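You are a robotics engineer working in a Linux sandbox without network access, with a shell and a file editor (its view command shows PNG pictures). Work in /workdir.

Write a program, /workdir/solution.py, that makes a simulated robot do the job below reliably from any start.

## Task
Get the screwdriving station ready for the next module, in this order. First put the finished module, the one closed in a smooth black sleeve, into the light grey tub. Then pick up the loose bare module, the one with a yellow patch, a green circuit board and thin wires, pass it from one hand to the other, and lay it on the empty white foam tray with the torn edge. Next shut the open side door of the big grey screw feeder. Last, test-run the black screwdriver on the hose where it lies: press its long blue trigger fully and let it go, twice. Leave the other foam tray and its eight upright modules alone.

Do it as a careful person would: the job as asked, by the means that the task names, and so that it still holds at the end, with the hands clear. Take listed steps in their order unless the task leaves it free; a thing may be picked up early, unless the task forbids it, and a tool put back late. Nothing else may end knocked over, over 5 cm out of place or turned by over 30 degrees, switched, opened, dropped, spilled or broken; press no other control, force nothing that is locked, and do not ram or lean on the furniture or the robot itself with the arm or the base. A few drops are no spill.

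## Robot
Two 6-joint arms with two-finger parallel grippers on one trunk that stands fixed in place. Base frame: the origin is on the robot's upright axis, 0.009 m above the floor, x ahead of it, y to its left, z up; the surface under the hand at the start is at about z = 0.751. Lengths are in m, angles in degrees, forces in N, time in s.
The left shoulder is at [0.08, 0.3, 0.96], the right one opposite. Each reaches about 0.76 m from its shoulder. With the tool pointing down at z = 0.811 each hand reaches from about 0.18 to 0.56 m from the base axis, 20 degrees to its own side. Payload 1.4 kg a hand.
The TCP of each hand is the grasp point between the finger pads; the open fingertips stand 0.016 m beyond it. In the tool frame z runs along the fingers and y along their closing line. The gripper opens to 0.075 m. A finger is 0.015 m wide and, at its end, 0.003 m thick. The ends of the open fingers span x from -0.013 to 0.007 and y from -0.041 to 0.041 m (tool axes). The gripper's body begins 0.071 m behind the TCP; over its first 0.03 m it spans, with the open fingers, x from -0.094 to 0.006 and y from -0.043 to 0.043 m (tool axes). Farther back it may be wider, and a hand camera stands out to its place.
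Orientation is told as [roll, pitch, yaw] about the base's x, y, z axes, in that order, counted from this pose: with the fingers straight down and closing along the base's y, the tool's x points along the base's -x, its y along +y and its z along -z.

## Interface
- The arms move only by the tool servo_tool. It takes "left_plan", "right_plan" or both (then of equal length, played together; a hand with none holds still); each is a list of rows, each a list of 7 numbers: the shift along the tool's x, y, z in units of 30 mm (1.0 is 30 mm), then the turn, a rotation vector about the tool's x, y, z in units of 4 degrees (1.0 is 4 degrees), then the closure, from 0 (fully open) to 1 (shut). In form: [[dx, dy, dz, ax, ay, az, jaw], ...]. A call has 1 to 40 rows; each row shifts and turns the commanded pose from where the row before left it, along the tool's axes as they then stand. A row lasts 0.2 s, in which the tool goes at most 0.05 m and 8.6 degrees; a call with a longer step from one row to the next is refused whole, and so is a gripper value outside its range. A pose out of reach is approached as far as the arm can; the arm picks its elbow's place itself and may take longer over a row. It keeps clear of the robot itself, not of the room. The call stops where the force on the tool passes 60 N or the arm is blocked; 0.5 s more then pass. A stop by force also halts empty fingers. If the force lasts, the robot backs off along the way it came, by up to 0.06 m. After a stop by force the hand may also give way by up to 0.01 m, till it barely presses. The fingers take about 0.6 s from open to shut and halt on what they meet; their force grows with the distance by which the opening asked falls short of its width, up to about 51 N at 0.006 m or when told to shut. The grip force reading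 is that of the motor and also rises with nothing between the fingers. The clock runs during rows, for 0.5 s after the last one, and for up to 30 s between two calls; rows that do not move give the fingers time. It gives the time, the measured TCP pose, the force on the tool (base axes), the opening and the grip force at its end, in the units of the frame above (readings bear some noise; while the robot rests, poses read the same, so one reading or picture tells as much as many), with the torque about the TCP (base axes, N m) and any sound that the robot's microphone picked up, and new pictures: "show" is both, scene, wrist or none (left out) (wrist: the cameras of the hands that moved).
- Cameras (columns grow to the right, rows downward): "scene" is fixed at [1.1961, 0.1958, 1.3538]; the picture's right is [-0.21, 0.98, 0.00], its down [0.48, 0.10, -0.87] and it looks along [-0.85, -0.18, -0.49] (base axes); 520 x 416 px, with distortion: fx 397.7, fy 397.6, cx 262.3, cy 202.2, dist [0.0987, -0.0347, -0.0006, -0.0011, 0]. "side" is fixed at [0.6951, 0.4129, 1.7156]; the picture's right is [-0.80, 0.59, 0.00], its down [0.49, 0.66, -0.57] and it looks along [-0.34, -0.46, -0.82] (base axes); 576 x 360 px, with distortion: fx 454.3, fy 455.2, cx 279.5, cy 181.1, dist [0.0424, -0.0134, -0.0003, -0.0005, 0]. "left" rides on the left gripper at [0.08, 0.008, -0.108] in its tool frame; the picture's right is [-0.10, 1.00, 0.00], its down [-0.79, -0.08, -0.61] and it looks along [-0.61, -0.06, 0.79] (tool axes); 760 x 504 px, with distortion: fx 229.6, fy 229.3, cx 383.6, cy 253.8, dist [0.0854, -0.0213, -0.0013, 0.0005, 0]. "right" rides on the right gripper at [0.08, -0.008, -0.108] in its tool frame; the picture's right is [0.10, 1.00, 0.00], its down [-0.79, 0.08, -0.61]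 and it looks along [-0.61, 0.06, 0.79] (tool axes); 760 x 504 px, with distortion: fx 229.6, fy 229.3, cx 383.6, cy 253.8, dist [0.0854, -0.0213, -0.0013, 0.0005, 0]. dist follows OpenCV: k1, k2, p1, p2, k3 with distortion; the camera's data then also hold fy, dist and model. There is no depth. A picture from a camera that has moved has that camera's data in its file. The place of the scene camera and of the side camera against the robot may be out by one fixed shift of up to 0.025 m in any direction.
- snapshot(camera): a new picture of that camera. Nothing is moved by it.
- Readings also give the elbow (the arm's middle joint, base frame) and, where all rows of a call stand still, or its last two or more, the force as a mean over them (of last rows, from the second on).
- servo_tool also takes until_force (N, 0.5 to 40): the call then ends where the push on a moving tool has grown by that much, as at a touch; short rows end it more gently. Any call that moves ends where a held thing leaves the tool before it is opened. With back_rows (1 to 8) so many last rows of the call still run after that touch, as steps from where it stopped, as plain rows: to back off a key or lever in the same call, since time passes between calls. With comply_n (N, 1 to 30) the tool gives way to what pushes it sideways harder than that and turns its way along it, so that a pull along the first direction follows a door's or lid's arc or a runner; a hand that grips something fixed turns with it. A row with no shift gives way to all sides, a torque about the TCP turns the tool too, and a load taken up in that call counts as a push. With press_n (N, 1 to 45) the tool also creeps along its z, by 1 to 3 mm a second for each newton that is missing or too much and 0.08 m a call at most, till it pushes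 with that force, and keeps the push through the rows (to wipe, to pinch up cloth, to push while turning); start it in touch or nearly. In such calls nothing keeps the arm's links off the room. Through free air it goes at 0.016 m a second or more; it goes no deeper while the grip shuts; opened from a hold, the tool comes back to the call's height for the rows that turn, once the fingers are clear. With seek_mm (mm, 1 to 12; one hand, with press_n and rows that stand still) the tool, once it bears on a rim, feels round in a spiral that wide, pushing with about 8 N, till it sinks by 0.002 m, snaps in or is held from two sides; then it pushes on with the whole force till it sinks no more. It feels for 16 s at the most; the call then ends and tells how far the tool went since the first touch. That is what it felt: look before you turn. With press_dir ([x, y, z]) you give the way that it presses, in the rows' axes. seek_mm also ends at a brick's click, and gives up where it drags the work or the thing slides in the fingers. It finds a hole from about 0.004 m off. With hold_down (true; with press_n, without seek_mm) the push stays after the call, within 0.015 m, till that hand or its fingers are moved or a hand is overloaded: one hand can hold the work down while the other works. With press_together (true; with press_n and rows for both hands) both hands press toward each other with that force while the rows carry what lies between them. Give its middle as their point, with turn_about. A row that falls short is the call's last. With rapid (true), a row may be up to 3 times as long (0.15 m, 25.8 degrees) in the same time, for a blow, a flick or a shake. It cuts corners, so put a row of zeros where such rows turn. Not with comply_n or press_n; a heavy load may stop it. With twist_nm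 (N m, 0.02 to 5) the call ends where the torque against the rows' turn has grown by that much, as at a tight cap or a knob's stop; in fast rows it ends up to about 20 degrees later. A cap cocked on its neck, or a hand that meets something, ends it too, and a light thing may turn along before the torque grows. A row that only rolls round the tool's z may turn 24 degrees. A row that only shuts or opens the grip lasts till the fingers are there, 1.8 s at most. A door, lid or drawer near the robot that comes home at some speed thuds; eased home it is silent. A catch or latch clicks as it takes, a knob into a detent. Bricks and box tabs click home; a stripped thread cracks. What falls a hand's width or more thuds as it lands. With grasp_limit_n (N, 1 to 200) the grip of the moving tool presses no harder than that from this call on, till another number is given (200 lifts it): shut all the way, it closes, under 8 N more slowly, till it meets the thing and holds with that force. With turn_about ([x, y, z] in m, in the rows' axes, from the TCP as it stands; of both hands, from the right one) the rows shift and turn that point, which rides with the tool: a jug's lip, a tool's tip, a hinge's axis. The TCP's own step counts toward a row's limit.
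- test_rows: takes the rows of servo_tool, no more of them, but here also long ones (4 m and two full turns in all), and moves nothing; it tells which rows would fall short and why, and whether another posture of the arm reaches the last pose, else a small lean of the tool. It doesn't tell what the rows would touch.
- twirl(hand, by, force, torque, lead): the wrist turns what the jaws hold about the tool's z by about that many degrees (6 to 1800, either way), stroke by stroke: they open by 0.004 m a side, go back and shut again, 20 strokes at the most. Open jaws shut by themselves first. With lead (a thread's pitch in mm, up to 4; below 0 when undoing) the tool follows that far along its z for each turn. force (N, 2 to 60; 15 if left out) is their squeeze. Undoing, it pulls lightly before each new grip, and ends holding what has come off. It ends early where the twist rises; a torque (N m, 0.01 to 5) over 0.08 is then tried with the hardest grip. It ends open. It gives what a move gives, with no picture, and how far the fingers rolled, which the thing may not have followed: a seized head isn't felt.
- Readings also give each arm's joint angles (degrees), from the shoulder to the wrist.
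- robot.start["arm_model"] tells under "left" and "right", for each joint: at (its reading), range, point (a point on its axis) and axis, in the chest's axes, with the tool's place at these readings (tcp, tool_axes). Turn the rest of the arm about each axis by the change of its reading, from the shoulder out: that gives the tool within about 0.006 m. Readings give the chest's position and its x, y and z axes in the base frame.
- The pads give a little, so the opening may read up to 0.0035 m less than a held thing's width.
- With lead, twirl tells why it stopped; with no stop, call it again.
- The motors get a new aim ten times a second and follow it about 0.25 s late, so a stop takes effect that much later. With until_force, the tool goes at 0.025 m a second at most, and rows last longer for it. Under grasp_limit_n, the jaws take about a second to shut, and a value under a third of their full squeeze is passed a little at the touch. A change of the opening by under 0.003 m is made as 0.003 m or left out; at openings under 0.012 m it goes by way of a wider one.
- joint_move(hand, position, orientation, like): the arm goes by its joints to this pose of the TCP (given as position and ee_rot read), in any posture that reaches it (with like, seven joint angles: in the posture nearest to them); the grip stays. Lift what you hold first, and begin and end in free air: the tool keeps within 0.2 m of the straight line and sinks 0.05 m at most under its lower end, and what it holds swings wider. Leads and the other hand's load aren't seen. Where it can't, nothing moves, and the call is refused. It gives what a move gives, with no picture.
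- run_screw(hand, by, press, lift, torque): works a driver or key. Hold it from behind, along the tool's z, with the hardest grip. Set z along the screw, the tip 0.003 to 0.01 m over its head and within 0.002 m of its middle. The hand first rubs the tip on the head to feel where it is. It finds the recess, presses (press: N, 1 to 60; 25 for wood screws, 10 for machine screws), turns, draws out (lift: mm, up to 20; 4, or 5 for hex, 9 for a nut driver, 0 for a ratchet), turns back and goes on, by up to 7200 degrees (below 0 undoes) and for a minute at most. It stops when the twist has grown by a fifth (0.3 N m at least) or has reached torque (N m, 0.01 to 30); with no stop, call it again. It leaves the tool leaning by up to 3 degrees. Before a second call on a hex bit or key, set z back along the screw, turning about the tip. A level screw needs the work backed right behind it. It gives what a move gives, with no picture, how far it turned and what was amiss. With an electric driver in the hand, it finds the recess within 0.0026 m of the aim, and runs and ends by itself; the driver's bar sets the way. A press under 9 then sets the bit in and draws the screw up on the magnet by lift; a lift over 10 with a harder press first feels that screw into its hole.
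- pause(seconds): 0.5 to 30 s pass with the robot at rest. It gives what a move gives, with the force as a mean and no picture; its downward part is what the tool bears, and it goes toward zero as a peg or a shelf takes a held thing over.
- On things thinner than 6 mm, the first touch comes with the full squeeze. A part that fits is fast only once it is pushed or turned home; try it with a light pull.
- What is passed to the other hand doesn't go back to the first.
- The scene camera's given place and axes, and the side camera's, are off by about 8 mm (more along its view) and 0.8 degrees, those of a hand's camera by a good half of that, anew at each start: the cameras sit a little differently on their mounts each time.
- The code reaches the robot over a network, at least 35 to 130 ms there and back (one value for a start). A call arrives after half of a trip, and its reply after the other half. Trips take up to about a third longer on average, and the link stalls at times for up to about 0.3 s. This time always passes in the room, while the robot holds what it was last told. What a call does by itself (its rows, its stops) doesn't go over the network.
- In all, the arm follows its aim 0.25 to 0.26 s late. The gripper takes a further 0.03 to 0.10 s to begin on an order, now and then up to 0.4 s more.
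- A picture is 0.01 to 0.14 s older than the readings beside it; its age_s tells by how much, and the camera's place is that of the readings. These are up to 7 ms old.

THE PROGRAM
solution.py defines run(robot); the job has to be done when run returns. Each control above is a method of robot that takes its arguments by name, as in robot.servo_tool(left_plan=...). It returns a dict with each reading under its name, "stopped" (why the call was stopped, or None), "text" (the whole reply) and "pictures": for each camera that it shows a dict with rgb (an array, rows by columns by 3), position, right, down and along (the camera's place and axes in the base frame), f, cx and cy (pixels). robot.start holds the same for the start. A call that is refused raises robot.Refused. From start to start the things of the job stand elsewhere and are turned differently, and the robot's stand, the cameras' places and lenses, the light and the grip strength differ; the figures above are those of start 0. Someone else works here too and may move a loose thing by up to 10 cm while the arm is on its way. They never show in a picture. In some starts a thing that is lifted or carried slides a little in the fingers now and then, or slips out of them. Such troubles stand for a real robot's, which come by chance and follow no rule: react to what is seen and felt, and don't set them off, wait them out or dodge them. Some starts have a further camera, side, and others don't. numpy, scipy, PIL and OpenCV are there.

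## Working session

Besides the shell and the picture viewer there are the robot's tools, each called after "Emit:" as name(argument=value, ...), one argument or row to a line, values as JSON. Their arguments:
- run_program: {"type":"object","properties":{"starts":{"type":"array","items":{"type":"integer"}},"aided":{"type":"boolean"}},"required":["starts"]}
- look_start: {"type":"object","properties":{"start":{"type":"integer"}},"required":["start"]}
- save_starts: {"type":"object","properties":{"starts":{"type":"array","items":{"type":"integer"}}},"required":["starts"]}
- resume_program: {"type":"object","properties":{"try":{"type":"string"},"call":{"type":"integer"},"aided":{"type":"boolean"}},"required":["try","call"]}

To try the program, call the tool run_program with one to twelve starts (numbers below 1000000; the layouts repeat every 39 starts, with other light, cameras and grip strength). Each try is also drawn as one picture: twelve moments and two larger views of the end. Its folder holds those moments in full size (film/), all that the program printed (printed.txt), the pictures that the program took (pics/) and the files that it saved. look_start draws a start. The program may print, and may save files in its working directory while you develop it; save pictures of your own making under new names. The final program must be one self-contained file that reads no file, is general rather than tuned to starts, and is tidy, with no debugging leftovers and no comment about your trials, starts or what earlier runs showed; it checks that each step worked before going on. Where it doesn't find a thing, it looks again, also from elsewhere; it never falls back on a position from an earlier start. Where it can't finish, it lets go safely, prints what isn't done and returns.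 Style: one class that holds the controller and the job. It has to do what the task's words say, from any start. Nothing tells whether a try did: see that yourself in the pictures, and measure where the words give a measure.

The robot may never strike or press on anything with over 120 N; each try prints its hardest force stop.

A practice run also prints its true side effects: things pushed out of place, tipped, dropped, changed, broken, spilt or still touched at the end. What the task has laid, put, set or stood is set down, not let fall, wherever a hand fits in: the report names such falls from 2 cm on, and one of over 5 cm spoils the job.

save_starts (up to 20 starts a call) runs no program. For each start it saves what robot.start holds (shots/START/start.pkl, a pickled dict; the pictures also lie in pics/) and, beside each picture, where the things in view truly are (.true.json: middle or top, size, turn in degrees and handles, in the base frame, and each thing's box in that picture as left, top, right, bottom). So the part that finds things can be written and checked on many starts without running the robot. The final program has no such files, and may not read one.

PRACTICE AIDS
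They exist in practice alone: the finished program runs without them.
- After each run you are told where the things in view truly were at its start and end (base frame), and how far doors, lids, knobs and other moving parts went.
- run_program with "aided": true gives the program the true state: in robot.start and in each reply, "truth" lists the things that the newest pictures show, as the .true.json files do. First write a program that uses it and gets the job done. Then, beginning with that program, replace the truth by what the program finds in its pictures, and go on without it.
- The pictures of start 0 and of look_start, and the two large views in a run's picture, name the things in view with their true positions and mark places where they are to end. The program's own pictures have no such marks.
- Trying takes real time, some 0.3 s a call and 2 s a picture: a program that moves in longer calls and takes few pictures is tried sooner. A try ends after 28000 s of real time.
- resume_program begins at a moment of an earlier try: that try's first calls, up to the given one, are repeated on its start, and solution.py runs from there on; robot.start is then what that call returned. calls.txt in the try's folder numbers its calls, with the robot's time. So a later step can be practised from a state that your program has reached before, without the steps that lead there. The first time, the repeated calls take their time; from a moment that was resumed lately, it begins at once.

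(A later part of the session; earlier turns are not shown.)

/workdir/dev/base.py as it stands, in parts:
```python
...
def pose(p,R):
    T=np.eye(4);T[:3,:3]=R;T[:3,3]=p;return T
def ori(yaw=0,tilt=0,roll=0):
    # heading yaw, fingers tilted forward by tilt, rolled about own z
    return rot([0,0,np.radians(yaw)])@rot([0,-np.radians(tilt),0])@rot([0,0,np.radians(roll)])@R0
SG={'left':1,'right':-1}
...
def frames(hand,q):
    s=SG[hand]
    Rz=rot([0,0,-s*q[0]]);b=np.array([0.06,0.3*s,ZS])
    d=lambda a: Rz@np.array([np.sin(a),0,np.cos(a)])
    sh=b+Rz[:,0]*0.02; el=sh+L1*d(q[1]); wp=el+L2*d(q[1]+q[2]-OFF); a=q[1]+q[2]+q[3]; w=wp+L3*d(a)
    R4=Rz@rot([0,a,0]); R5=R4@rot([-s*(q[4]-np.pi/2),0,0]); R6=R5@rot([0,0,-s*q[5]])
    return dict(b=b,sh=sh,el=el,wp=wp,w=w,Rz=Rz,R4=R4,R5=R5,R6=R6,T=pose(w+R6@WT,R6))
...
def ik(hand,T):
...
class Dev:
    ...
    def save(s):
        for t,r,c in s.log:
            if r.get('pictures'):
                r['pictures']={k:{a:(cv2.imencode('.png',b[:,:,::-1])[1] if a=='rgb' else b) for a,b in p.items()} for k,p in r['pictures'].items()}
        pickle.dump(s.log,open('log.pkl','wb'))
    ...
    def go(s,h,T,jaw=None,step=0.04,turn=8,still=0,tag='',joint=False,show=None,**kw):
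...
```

```bash
cd /workdir; ls runs/003_start0 runs/003_start0/pics | head -40; head -75 runs/003_start0/printed.txt; cd dev; cat > lg.py <<'E'
from base import *
import glob
def load(d):
    d=sorted(glob.glob(f'/workdir/runs/{d}*'))[-1]
    L=pickle.load(open(d+'/log.pkl','rb'))
    return L
def img(p): return cv2.imdecode(p['rgb'],1)
def mont(ims,cols,name,sc=1,labels=None):
    ims=[cv2.resize(i,None,fx=sc,fy=sc,interpolation=cv2.INTER_CUBIC if sc>1 else cv2.INTER_AREA) for i in ims]
    H=max(i.shape[0] for i in ims);W=max(i.shape[1] for i in ims)
    out=np.zeros((H*((len(ims)+cols-1)//cols),W*cols,3),np.uint8)
    for k,i in enumerate(ims):
        if i.ndim==2: i=np.dstack([i]*3)
        i=np.ascontiguousarray(i)
        if labels is not None: cv2.putText(i,str(labels[k]),(3,16),0,0.55,(0,255,255),1,cv2.LINE_AA)
        out[k//cols*H:k//cols*H+i.shape[0],k%cols*W:k%cols*W+i.shape[1]]=i
    cv2.imwrite('/workdir/v/'+name+'.png',out)
E
python3 -c "
from lg import *
L=load('003')
print(L[59][1]['text']); print(L[59][1].keys())
ims=[];lb=[]
for i,(t,r,c) in enumerate(L):
    if t=='look':
        h='left' if i<54 else 'right'
        ims.append(img(r['pictures'][h]));lb.append(i)
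mont(ims[:4],2,'a',1,lb[:4]);mont(ims[5:8]+ims[14:15],2,'b',1.3,lb[5:8]+lb[14:15])
print(L[50][1]['truth'][:2])
"
```

```text
runs/003_start0:
calls.txt
film
film.png
log.pkl
pics
printed.txt
solution.py

runs/003_start0/pics:
000_left.json
000_left.png
000_right.json
000_right.png
000_scene.json
000_scene.png
000_side.json
000_side.png
004_left.json
004_left.png
050_left.json
050_left.png
050_scene.json
050_scene.png
051_left.json
051_left.png
051_scene.json
051_scene.png
052_left.json
052_left.png
052_scene.json
052_scene.png
053_left.json
053_left.png
053_scene.json
053_scene.png
054_left.json
054_left.png
054_scene.json
054_scene.png
zero left t 0.8 pos [0.3969 0.2997 0.8851] err [ 0.  -0.2  0. ] [ 0.  -0.  -0.1] F [-0.1, -0.2, 0.2] w 0.075 0.0 None
zero left t 1.6 pos [0.3969 0.2997 0.8851] err [ 0.  -0.2  0. ] [ 0.  -0.  -0.1] F [0.2, -0.3, -0.6] w 0.075 0.0 None
zero left t 2.4 pos [0.3969 0.2997 0.8851] err [ 0.  -0.2  0. ] [ 0.  -0.  -0.1] F [0.9, 0.4, -0.3] w 0.075 0.1 None
clock: 2.4
left_position: [0.3969, 0.2997, 0.8851]
left_ee_rot: [0.4, 0.0, -0.6]
left_force: [0.9, 0.4, -0.3]
left_mean force: [-0.17, -0.11, 0.04]
left_torque: [0.01, -0.02, -0.04]
left_width: 0.075
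left_grip_force: 0.1
left_joint angles: [0.3, 26.7, 0.0, 93.2, 60.1, 90.4, -0.3]
left_elbow: [0.199, 0.2989, 1.1961]
right_position: [0.3086, -0.2972, 0.8852]
right_ee_rot: [0.5, -0.9, 0.6]
right_force: [-1.4, -0.2, -0.3]
right_mean force: [-0.02, 0.11, 0.4]
right_torque: [0.04, 0.02, -0.04]
right_width: 0.075
right_grip_force: 0.0
right_joint angles: [0.3, 7.7, 0.0, 118.3, 53.2, 89.5, -0.3]
right_elbow: [0.115, -0.2999, 1.222]
left joints allow a turn about the tool's z of: [120.0, -120.0]
chest position: [0.0001, -0.0, 0.9599]
chest axes: [[1.0, 0.0, 0.0], [0.0, 1.0, 0.0], [0.0, 0.0, 1.0]]
dict_keys(['stopped', 'text', 'clock', 'left_position', 'left_ee_rot', 'left_force', 'left_mean force', 'left_torque', 'left_width', 'left_grip_force', 'left_joint angles', 'left_elbow', 'right_position', 'right_ee_rot', 'right_force', 'right_mean force', 'right_torque', 'right_width', 'right_grip_force', 'right_joint angles', 'right_elbow', "left joints allow a turn about the tool's z of", 'chest position', 'chest axes', 'truth', 'pictures'])
up left t 3.3 pos [0.3966 0.2993 0.9596] err [-0.3 -0.6 -5.5] [ 0.   1.  -0.1] F [-3.3, -0.3, -3.0] w 0.075 0.0 None
zero left t 4.1 pos [0.3967 0.2995 0.9597] err [-0.2 -0.4 -5.4] [ 0.   0.9 -0.1] F [-0.7, -0.1, -2.0] w 0.075 0.1 None
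zero left t 4.9 pos [0.3967 0.2995 0.9597] err [-0.2 -0.4 -5.4] [ 0.   0.9 -0.1] F [-0.5, -0.1, -1.8] w 0.075 0.0 None
zero left t 5.7 pos [0.3967 0.2995 0.9597] err [-0.2 -0.4 -5.4] [ 0.   0.9 -0.1] F [-1.4, 0.1, -1.9] w 0.075 0.0 None
x+2 left t 6.5 pos [0.3977 0.2999 0.9612] err [-1.2  0.  -3.9] [0.  0.7 0. ] F [0.5, -0.6, -0.6] w 0.075 0.0 None
x+2 left t 7.2 pos [0.3997 0.2991 0.9635] err [-1.2 -0.8 -1.6] [ 0.   0.3 -0.1] F [-7.2, 0.1, -3.2] w 0.075 0.0 None
x+2 left t 8.0 pos [0.4008 0.2994 0.9645] err [-2.1 -0.5 -0.6] [ 0.  -0.  -0.1] F [-6.2, 0.4, -3.1] w 0.075 0.2 None
x+2 left t 8.8 pos [0.4032 0.2991 0.9659] err [-1.7 -0.8  0.8] [-0.  -0.4 -0.1] F [-5.8, 0.0, -1.3] w 0.075 0.0 None
x+2 left t 9.6 pos [0.4053 0.2999 0.966 ] err [-1.6  0.   0.9] [-0.  -0.3 -0. ] F [-4.7, -0.3, -2.1] w 0.075 0.2 None
x+2 left t 10.4 pos [0.407  0.2995 0.9669] err [-1.9 -0.4  1.8] [-0.  -0.3 -0.1] F [-5.9, -0.1, -1.7] w 0.075 0.1 None
x-2 left t 11.2 pos [0.4071 0.2999 0.9669] err [0.2 0.  1.8] [-0.  -0.4 -0.1] F [-2.1, -0.5, -0.2] w 0.075 0.1 None
x-2 left t 11.9 pos [0.4064 0.2997 0.9662] err [ 1.5 -0.2  1.1] [-0.  -0.2 -0.1] F [1.6, -0.4, 1.9] w 0.075 0.1 None
x-2 left t 12.7 pos [0.4037 0.2999 0.9637] err [ 0.8  0.  -1.4] [0.  0.4 0. ] F [4.4, 0.1, 0.7] w 0.075 0.1 None
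x-2 left t 13.5 pos [0.4013 0.3002 0.9624] err [ 0.4  0.3 -2.7] [0.  0.7 0. ] F [8.8, 0.3, 2.0] w 0.075 0.0 None
x-2 left t 14.3 pos [0.3994 0.2999 0.9625] err [ 0.5  0.  -2.6] [0.  0.7 0. ] F [5.8, 0.6, 0.1] w 0.075 0.0 None
x-2 left t 15.1 pos [0.3973 0.3001 0.9618] err [ 0.4  0.2 -3.3] [0.  0.8 0. ] F [4.8, -1.0, 1.6] w 0.075 0.1 None
y-2 left t 15.8 pos [0.3973 0.2992 0.9618] err [ 0.4  1.3 -3.3] [ 0.   0.8 -0.1] F [5.0, 0.4, 0.3] w 0.075 0.1 None
y-2 left t 16.6 pos [0.3969 0.2981 0.9618] err [ 0.   2.2 -3.3] [0.  0.8 0. ] F [4.4, 1.4, 1.3] w 0.075 0.0 None
y-2 left t 17.4 pos [0.3969 0.2957 0.9619] err [ 0.   1.8 -3.2] [ 0.   0.8 -0.1] F [4.1, 0.9, 0.4] w 0.075 0.1 None
y-2 left t 18.2 pos [0.3966 0.2939 0.9622] err [-0.3  2.  -2.9] [ 0.   0.8 -0.1] F [4.1, 0.5, 1.2] w 0.075 0.1 None
y-2 left t 18.9 pos [0.3965 0.2918 0.9621] err [-0.4  1.9 -3. ] [ 0.   0.7 -0.1] F [6.4, 1.8, 0.7] w 0.075 0.0 None
y-2 left t 19.7 pos [0.3962 0.2895 0.9622] err [-0.7  1.6 -2.9] [ 0.   0.8 -0.1] F [-1.1, 0.8, -1.2] w 0.075 0.1 None
y+2 left t 20.5 pos [0.3962 0.2899 0.9623] err [-0.7  0.  -2.8] [0.  0.7 0. ] F [4.2, 0.3, 1.1] w 0.075 0.1 None
y+2 left t 21.3 pos [0.3965 0.2905 0.9621] err [-0.4 -1.4 -3. ] [0.  0.7 0.1] F [2.5, 0.5, 0.3] w 0.075 0.1 None
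y+2 left t 22.1 pos [0.3963 0.2916 0.9622] err [-0.6 -2.3 -2.9] [0.  0.7 0. ] F [2.3, -0.3, 0.3] w 0.075 0.2 None
y+2 left t 22.8 pos [0.3965 0.2939 0.9623] err [-0.4 -2.  -2.8] [0.  0.8 0.1] F [-2.2, -1.2, -1.6] w 0.075 0.0 None
y+2 left t 23.6 pos [0.3965 0.2964 0.9621] err [-0.4 -1.5 -3. ] [0.  0.8 0.1] F [1.5, -0.3, -0.3] w 0.075 0.0 None
y+2 left t 24.4 pos [0.3966 0.298  0.9619] err [-0.3 -1.9 -3.2] [0.  0.7 0. ] F [3.4, -0.6, 0.1] w 0.075 0.1 None
z-2 left t 25.2 pos [0.3975 0.298  0.9615] err [ 0.6 -1.9 -1.6] [0.  0.5 0. ] F [5.1, -0.1, 0.9] w 0.075 0.0 None
z-2 left t 26.0 pos [0.3972 0.2982 0.9596] err [ 0.3 -1.7 -1.5] [ 0.   0.6 -0. ] F [6.5, -0.7, 2.0] w 0.075 0.1 None
z-2 left t 26.8 pos [0.397  0.2985 0.9578] err [ 0.1 -1.4 -1.3] [ 0.   0.6 -0. ] F [4.1, -0.3, 2.0] w 0.075 0.0 None
z-2 left t 27.5 pos [0.3972 0.2983 0.9558] err [ 0.3 -1.6 -1.3] [ 0.   0.6 -0. ] F [4.1, -0.4, 0.8] w 0.075 0.1 None
z-2 left t 28.3 pos [0.3968 0.2982 0.9535] err [-0.1 -1.7 -1.6] [ 0.   0.6 -0. ] F [5.4, 0.2, 1.7] w 0.075 0.0 None
z-2 left t 29.1 pos [0.3975 0.2982 0.9522] err [ 0.6 -1.7 -0.9] [0.  0.5 0. ] F [3.1, -0.4, 1.4] w 0.075 0.1 None
z+2 left t 29.9 pos [0.3973 0.2981 0.952 ] err [ 0.4 -1.8 -3.1] [0.  0.5 0. ] F [0.8, -0.8, -0.7] w 0.075 0.1 None
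z+2 left t 30.7 pos [0.3962 0.2985 0.9521] err [-0.7 -1.4 -5. ] [0.  0.8 0. ] F [-0.1, -0.8, -2.4] w 0.075 0.0 None
z+2 left t 31.4 pos [0.3954 0.2984 0.9538] err [-1.5 -1.5 -5.3] [0.  0.9 0. ] F [-0.3, -1.2, -2.6] w 0.075 0.0 None
z+2 left t 32.2 pos [0.3956 0.2985 0.9561] err [-1.3 -1.4 -5. ] [0.  0.9 0. ] F [0.5, -0.4, -4.2] w 0.075 0.1 None
z+2 left t 33.0 pos [0.395  0.2986 0.9569] err [-1.9 -1.3 -6.2] [0. 1. 0.] F [0.7, 0.4, -2.0] w 0.075 0.1 None
z+2 left t 33.8 pos [0.3961 0.2986 0.9599] err [-0.8 -1.3 -5.2] [0.  0.9 0. ] F [-0.9, -0.8, -1.8] w 0.075 0.0 None
look left t 35.5 pos [0.3514 0.1995 1.001 ] err [ 1.4 -0.5  1. ] [0.  0.4 0.5] F [5.5, 0.4, 3.4] w 0.075 0.0 None
look left t 36.9 pos [0.3981 0.104  1.0502] err [-1.9  4.   0.2] [0.4 0.3 0.2] F [-4.5, 2.9, -3.4] w 0.075 0.0 None
look left t 38.3 pos [0.4977 0.1498 1.0004] err [-2.3 -0.2  0.4] [0.2 0.6 0.1] F [-6.9, 0.8, -3.6] w 0.075 0.1 None
look left t 40.3 pos [0.4518 0.1003 0.954 ] err [1.8 0.3 4. ] [-0.6 -0.4  0.4] F [-7.4, 4.5, -3.6] w 0.075 0.1 None
look left t 42.3 pos [0.3332 0.089  0.904 ] err [ 3.2 -1.   4. ] [-0.9 -0.8 -0.2] F [-0.3, 0.9, 0.5] w 0.075 0.0 None
look left t 43.5 pos [0.3234 0.0807 0.825 ] err [3.4 0.7 5. ] [-0.8 -0.6 -0.2] F [1.7, 0.6, 2.6] w 0.075 0.2 None
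look left t 46.3 pos [0.3085 0.1099 0.808 ] err [-1.5 -0.1 -2. ] [ 0.3  0.6 -0.6] F [3.7, -3.2, -0.9] w 0.075 0.0 None
look left t 51.1 pos [0.2904 0.0709 0.8105] err [0.4 0.9 0.5] [-0.3 -0.2  0.4] F [-2.9, 3.7, 1.8] w 0.075 0.0 None
look left t 53.9 pos [0.328  0.0891 0.9009] err [-2.  -0.9  0.9] [-0.1 -0.1 -0.6] F [-0.5, -1.7, -0.7] w 0.075 0.1 None
clock: 64.6
left_position: [0.3507, 0.2978, 0.948]
left_ee_rot: [0.1, 0.1, -0.1]
left_force: [3.7, -0.9, 0.6]
left_torque: [0.01, -0.08, 0.03]
left_width: 0.075
left_grip_force: 0.0
left_joint angles: [0.4, 14.1, 0.0, 96.0, 70.0, 90.1, 0.4]
left_elbow: [0.144, 0.2991, 1.2158]
right_position: [0.2588, 0.0395, 0.8111]
right_ee_rot: [-0.4, -48.4, 55.3]
right_force: [2.6, 2.6, -2.9]
right_torque: [-0.02, 0.04, 0.03]
right_width: 0.075
right_grip_force: 0.1
right_joint angles: [61.3, 17.7, 0.0, 141.4, -27.3, 94.9, 4.0]
right_elbow: [0.108, -0.2121, 1.211]
right hand out of reach, approached as far as the arm can: row 3 (row 3: the arm would meet the robot's body; short by 0.004 m and 3.0 degrees)
right joints allow a turn about the tool's z of: [0.0, -30.0]
chest position: [0.0001, -0.0, 0.9599]
chest axes: [[1.0, 0.0, 0.0], [0.0, 1.0, 0.0], [0.0, 0.0, 1.0]]
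dict_keys(['stopped', 'text', 'clock', 'left_position', 'left_ee_rot', 'left_force', 'left_torque', 'left_width', 'left_grip_force', 'left_joint angles', 'left_elbow', 'right_position', 'right_ee_rot', 'right_force', 'right_torque', 'right_width', 'right_grip_force', 'right_joint angles', 'right_elbow', 'right hand out of reach, approached as far as the arm can', "right joints allow a turn about the tool's z of", 'chest position', 'chest axes', 'truth', 'pictures'])
[{'name': 'sleeved module', 'centre': [0.335, -0.041, 0.759], 'size': [0.045, 0.034, 0.017], 'yaw': -65.0, 'tilt': 0, 'foot_top_z': [0.751, 0.768]}, {'name': 'pass tub', 'centre': [0.429, 0.191, 0.769], 'size': [0.126, 0.087, 0.037], 'yaw': -103.0, 'tilt': 0, 'foot_top_z': [0.751, 0.787]}]
```

View /workdir/v/a.png

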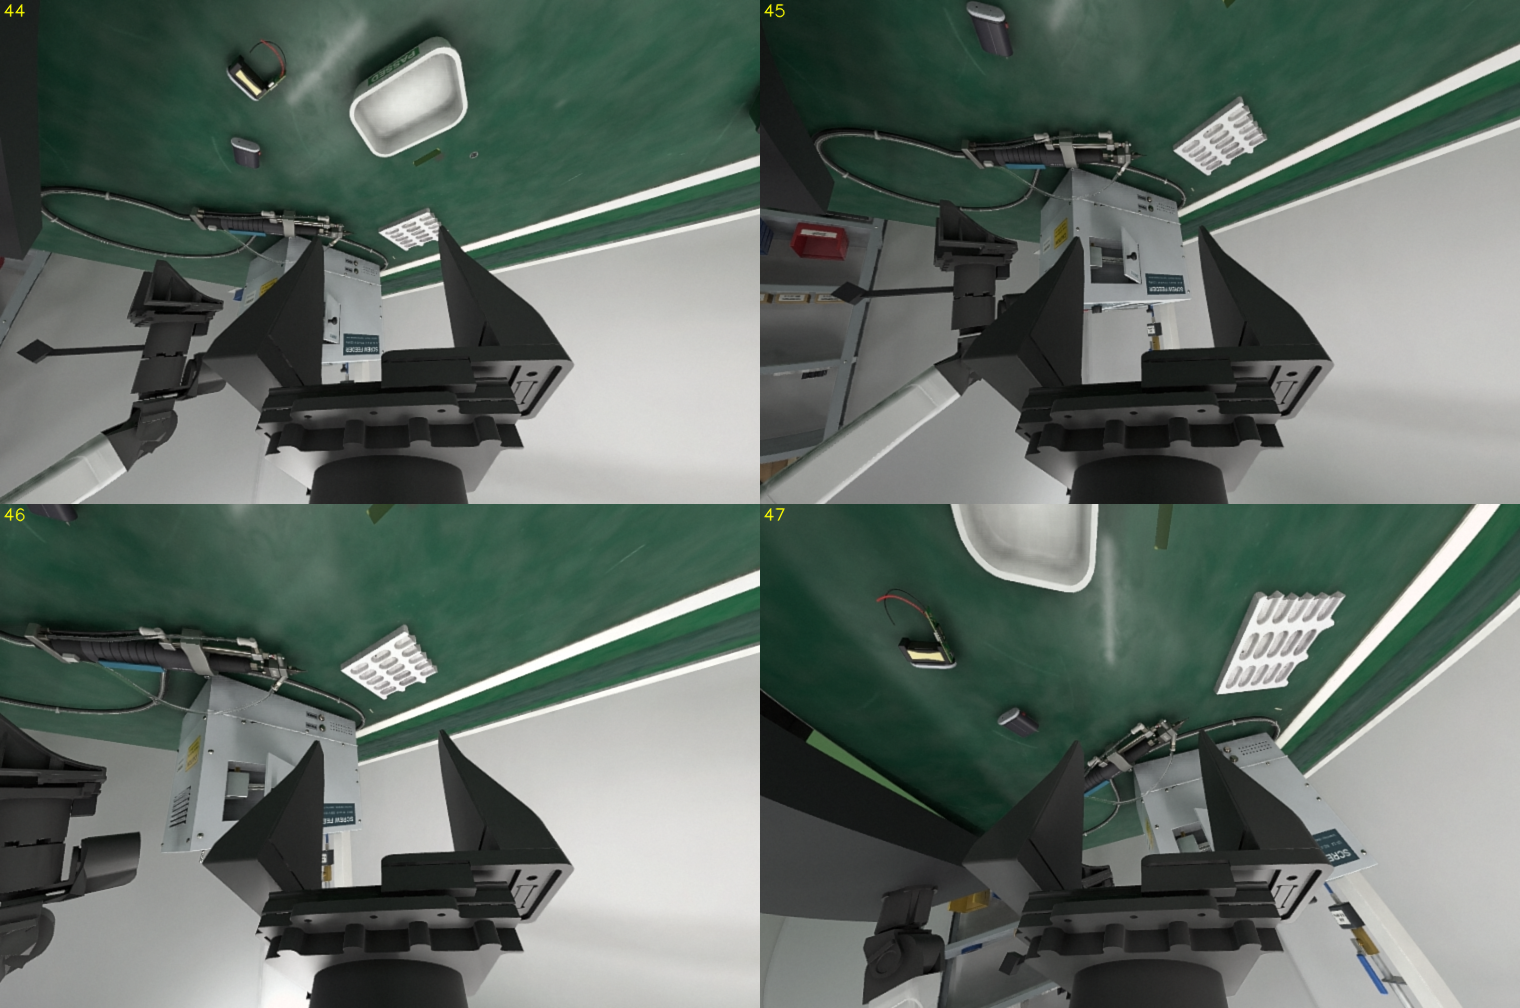

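View /workdir/v/b.png

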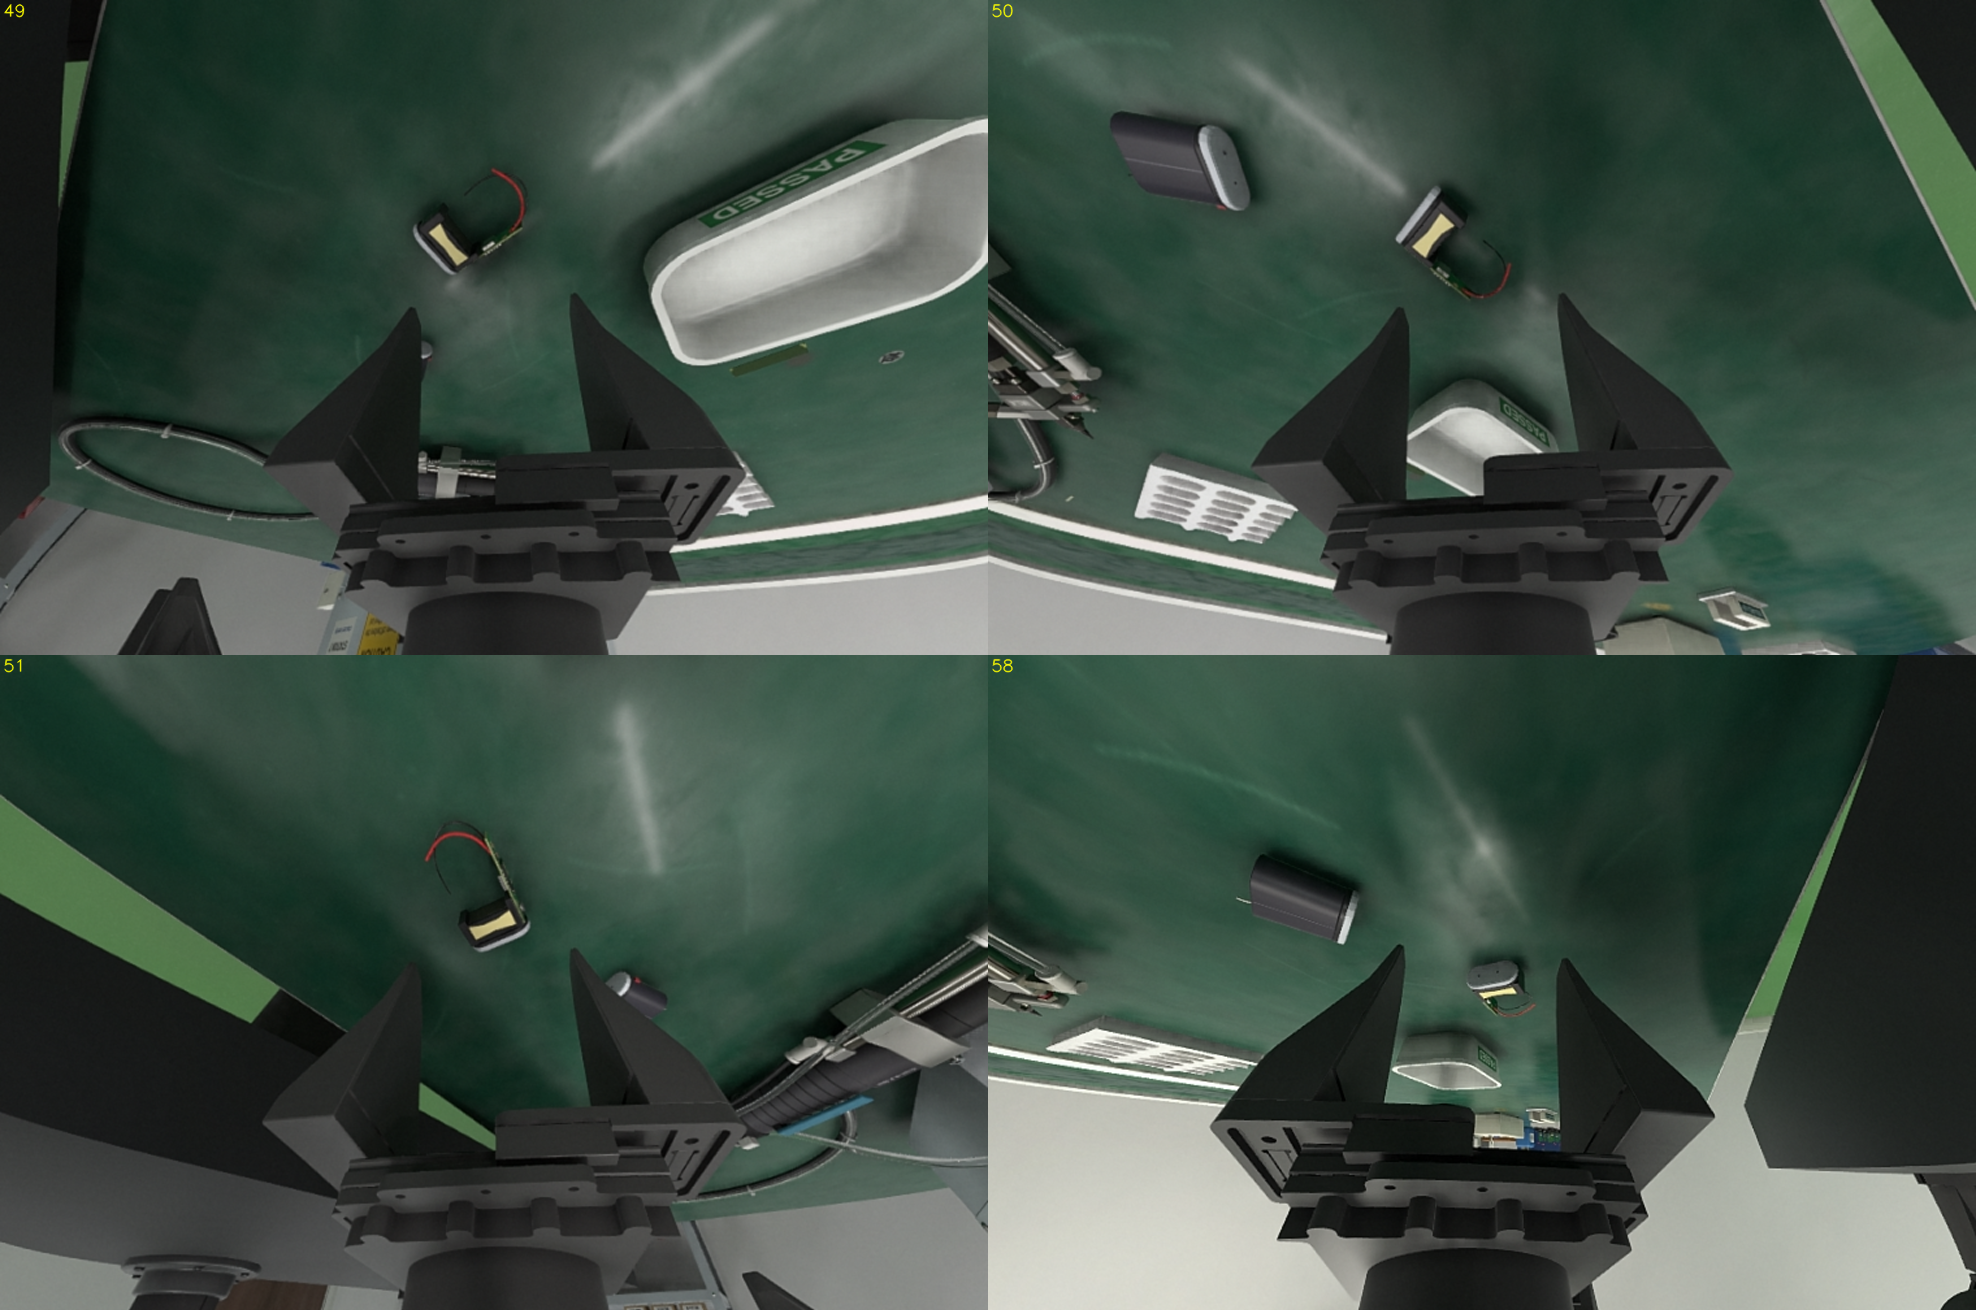

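```bash
cd /workdir/dev; python3 -c "
from lg import *
import json
L=load('003')
ims=[]
for i,h,(x,y) in [(49,'left',(360,170)),(50,'left',(358,185)),(51,'left',(368,178)),(58,'right',(392,255))]:
    ims.append(cv2.resize(img(L[i][1]['pictures'][h])[y-60:y+60,x-60:x+60],(400,400),interpolation=cv2.INTER_CUBIC))
c=[]
for n in range(40):
  for h in SG:
    for t in json.load(open(f'../shots/{n}/pics/000_{h}.true.json'))['things']:
      if t['name']=='electronics module' and 'box' in t:
        b=t['box']
        if b[0]>0 and b[2]<760 and b[1]>0: c.append((-(b[2]-b[0])*(b[3]-b[1]),n,h,b))
for a,n,h,b in sorted(c)[:6]:
    im=pickle.load(open(f'../shots/{n}/start.pkl','rb'))['pictures'][h]['rgb'][:,:,::-1]
    ims.append(cv2.resize(cv2.getRectSubPix(im,(130,130),((b[0]+b[2])/2,(b[1]+b[3])/2)),(400,400),interpolation=cv2.INTER_CUBIC))
ims=[(255*(i/255.)**.7).astype(np.uint8) for i in ims]
mont(ims,5,'a',1)
ims=[]
for n,cam,(x,y) in [(10,'scene',(310,200)),(11,'scene',(290,170)),(4,'side',(290,140)),(3,'scene',(400,160)),(6,'scene',(400,180)),(10,'side',(220,100))]:
    im=pickle.load(open(f'../shots/{n}/start.pkl','rb'))['pictures'][cam]['rgb'][:,:,::-1]
    ims.append(cv2.resize(cv2.getRectSubPix(im,(200,200),(x,y)),(560,560),interpolation=cv2.INTER_CUBIC))
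ims=[(255*(i/255.)**.6).astype(np.uint8) for i in ims]
mont(ims,3,'b',1)
"
```

```text
(no output)
```

View /workdir/v/a.png

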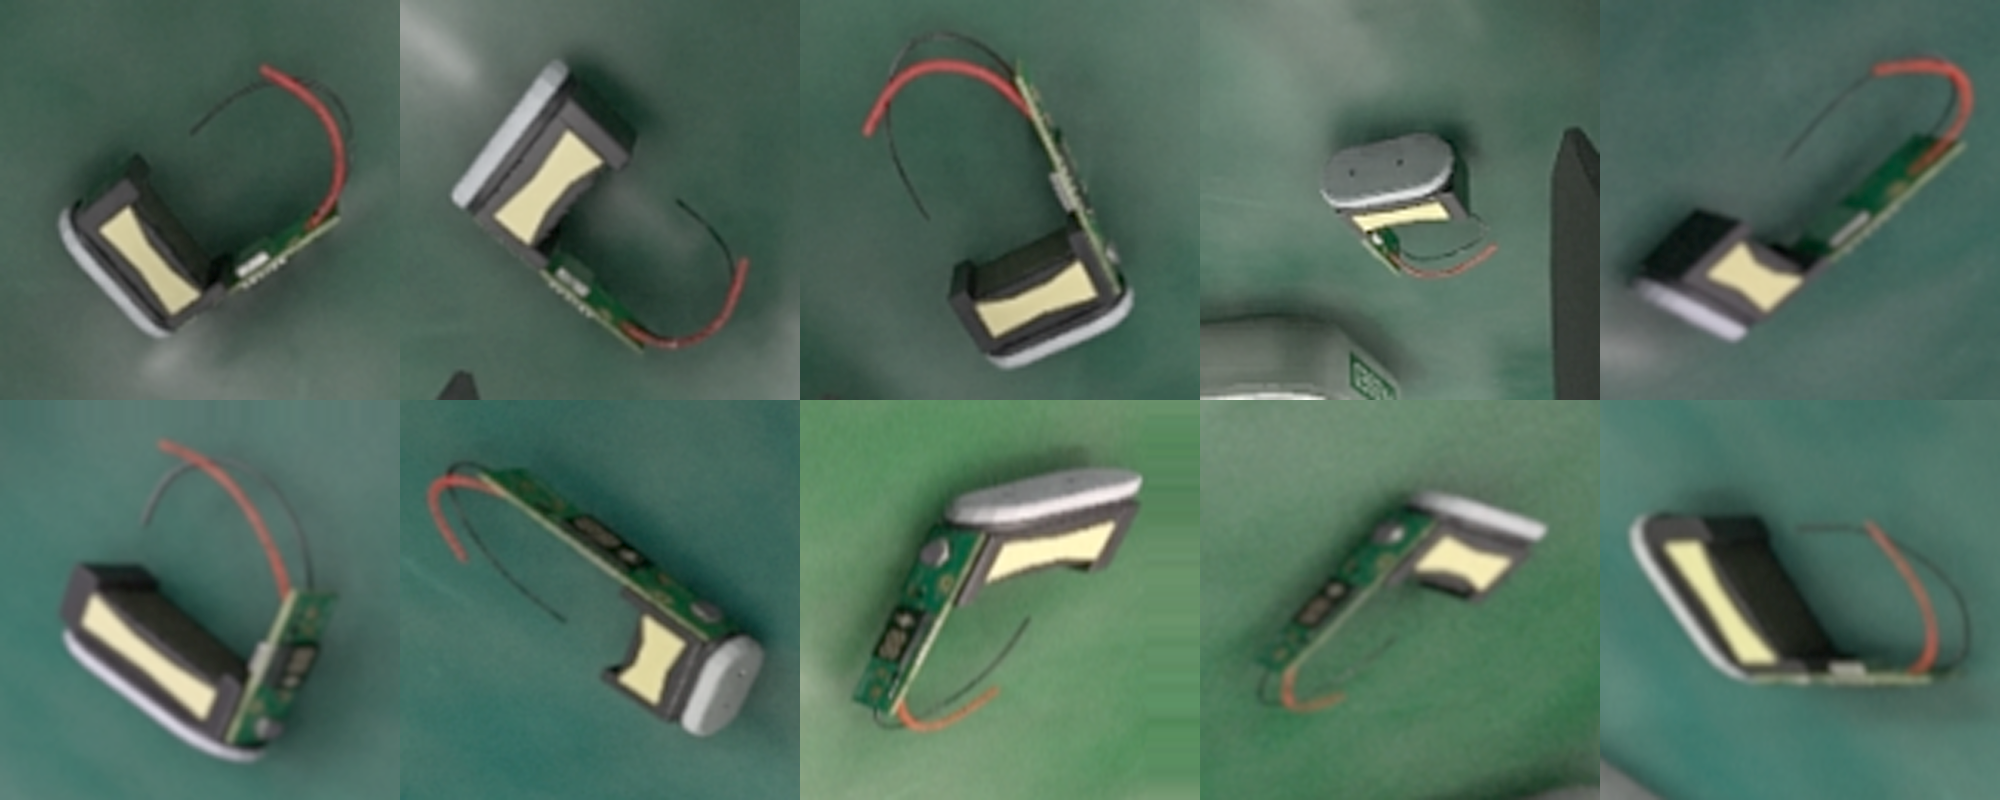

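View /workdir/v/b.png

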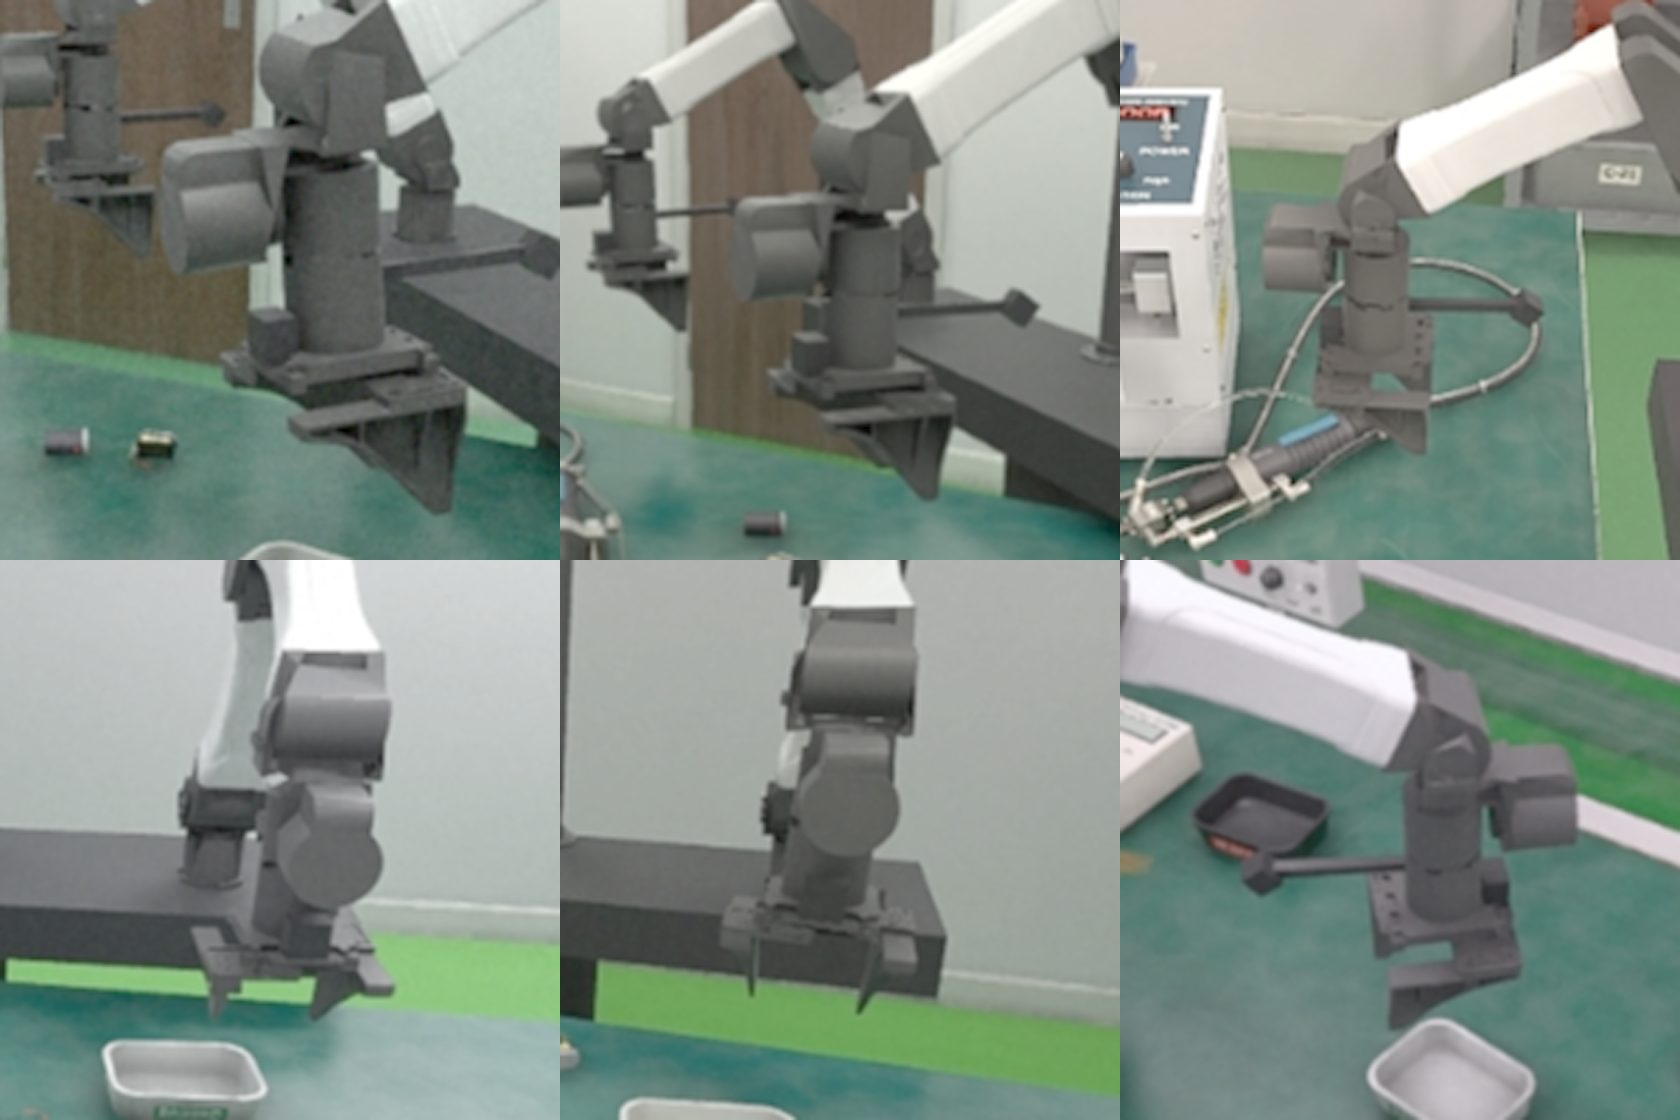

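```bash
cd /workdir/dev; cat > e2.py <<'E'
def pts(h,q):
    f=frames(h,q);T=f['T']
    loc=np.array([[0,.04,.016],[0,-.04,.016],[0,.065,-.05],[0,-.065,-.05],[-.094,.065,-.05],[-.094,-.065,-.05],[.08,0,-.108],[-.044,0,-.13]])
    return np.vstack([loc@T[:3,:3].T+T[:3,3],f['w']-f['R4'][:,0]*.09,f['wp'],(f['wp']+f['el'])/2,f['el']])
def run(robot):
    d=Dev(robot)
    tr={t['name']:t for t in robot.start['truth']}
    pv=np.array(tr['separator door']['pivot']);yaw=np.radians(tr['auto-feed screwdriver']['yaw']+146.5)
    ex=np.array([np.cos(yaw),np.sin(yaw),0]);ey=np.array([-ex[1],ex[0],0])
    def ok(h,q):
        P=pts(h,q);a=(P-pv)@ex;b=(P-pv)@ey
        if np.any((a>-.21)&(b<.15)&(b>-.32)&(P[:,2]<1.15)): return False
        if P[:,2].min()<.84 or np.any((P[:,2]<.89)&(b<.1)): return False
        if np.any((P[:-2,0]<.2)): return False
        if np.any(P[:,1]*SG[h]<-.12): return False
        return True
    rng=np.random.default_rng(1)
    try:
        d.go('right',pose([.3,-.3,.98],ori(0,0)),joint=True)
        d.go('left',pose([.3,.3,.98],ori(0,0)),joint=True)
        for h in SG:
            home=d.cmd[h].copy()
            for j in (0.5,1,0): d.go(h,home,jaw=j,still=3,tag='jaw',show='wrist')
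            n=0
            while n<32:
                p=[rng.uniform(.27,.62),SG[h]*rng.uniform(-.1,.3),rng.uniform(.85,1.03)]
                az=np.degrees(np.arctan2(p[1]-.3*SG[h],p[0]-.06))
                T=pose(p,ori(az+rng.uniform(-60,60),rng.uniform(-10,45),rng.uniform(-70,70)))
                q=ik(h,T)
                if q is None or abs(q[5])>1.9 or q[2]<.6 or abs(q[3])>1.45: continue
                qa=ik(h,d.cmd[h])
                if not all(ok(h,qa+(q-qa)*k/10) for k in range(1,11)): continue
                d.go(h,T,tag='look',joint=True,show='wrist',still=1);n+=1
            d.go(h,home,joint=True,show='wrist',tag='look',still=1)
    finally: d.save()
E
cat base.py e2.py > ../solution.py
```

```text
(no output)
```

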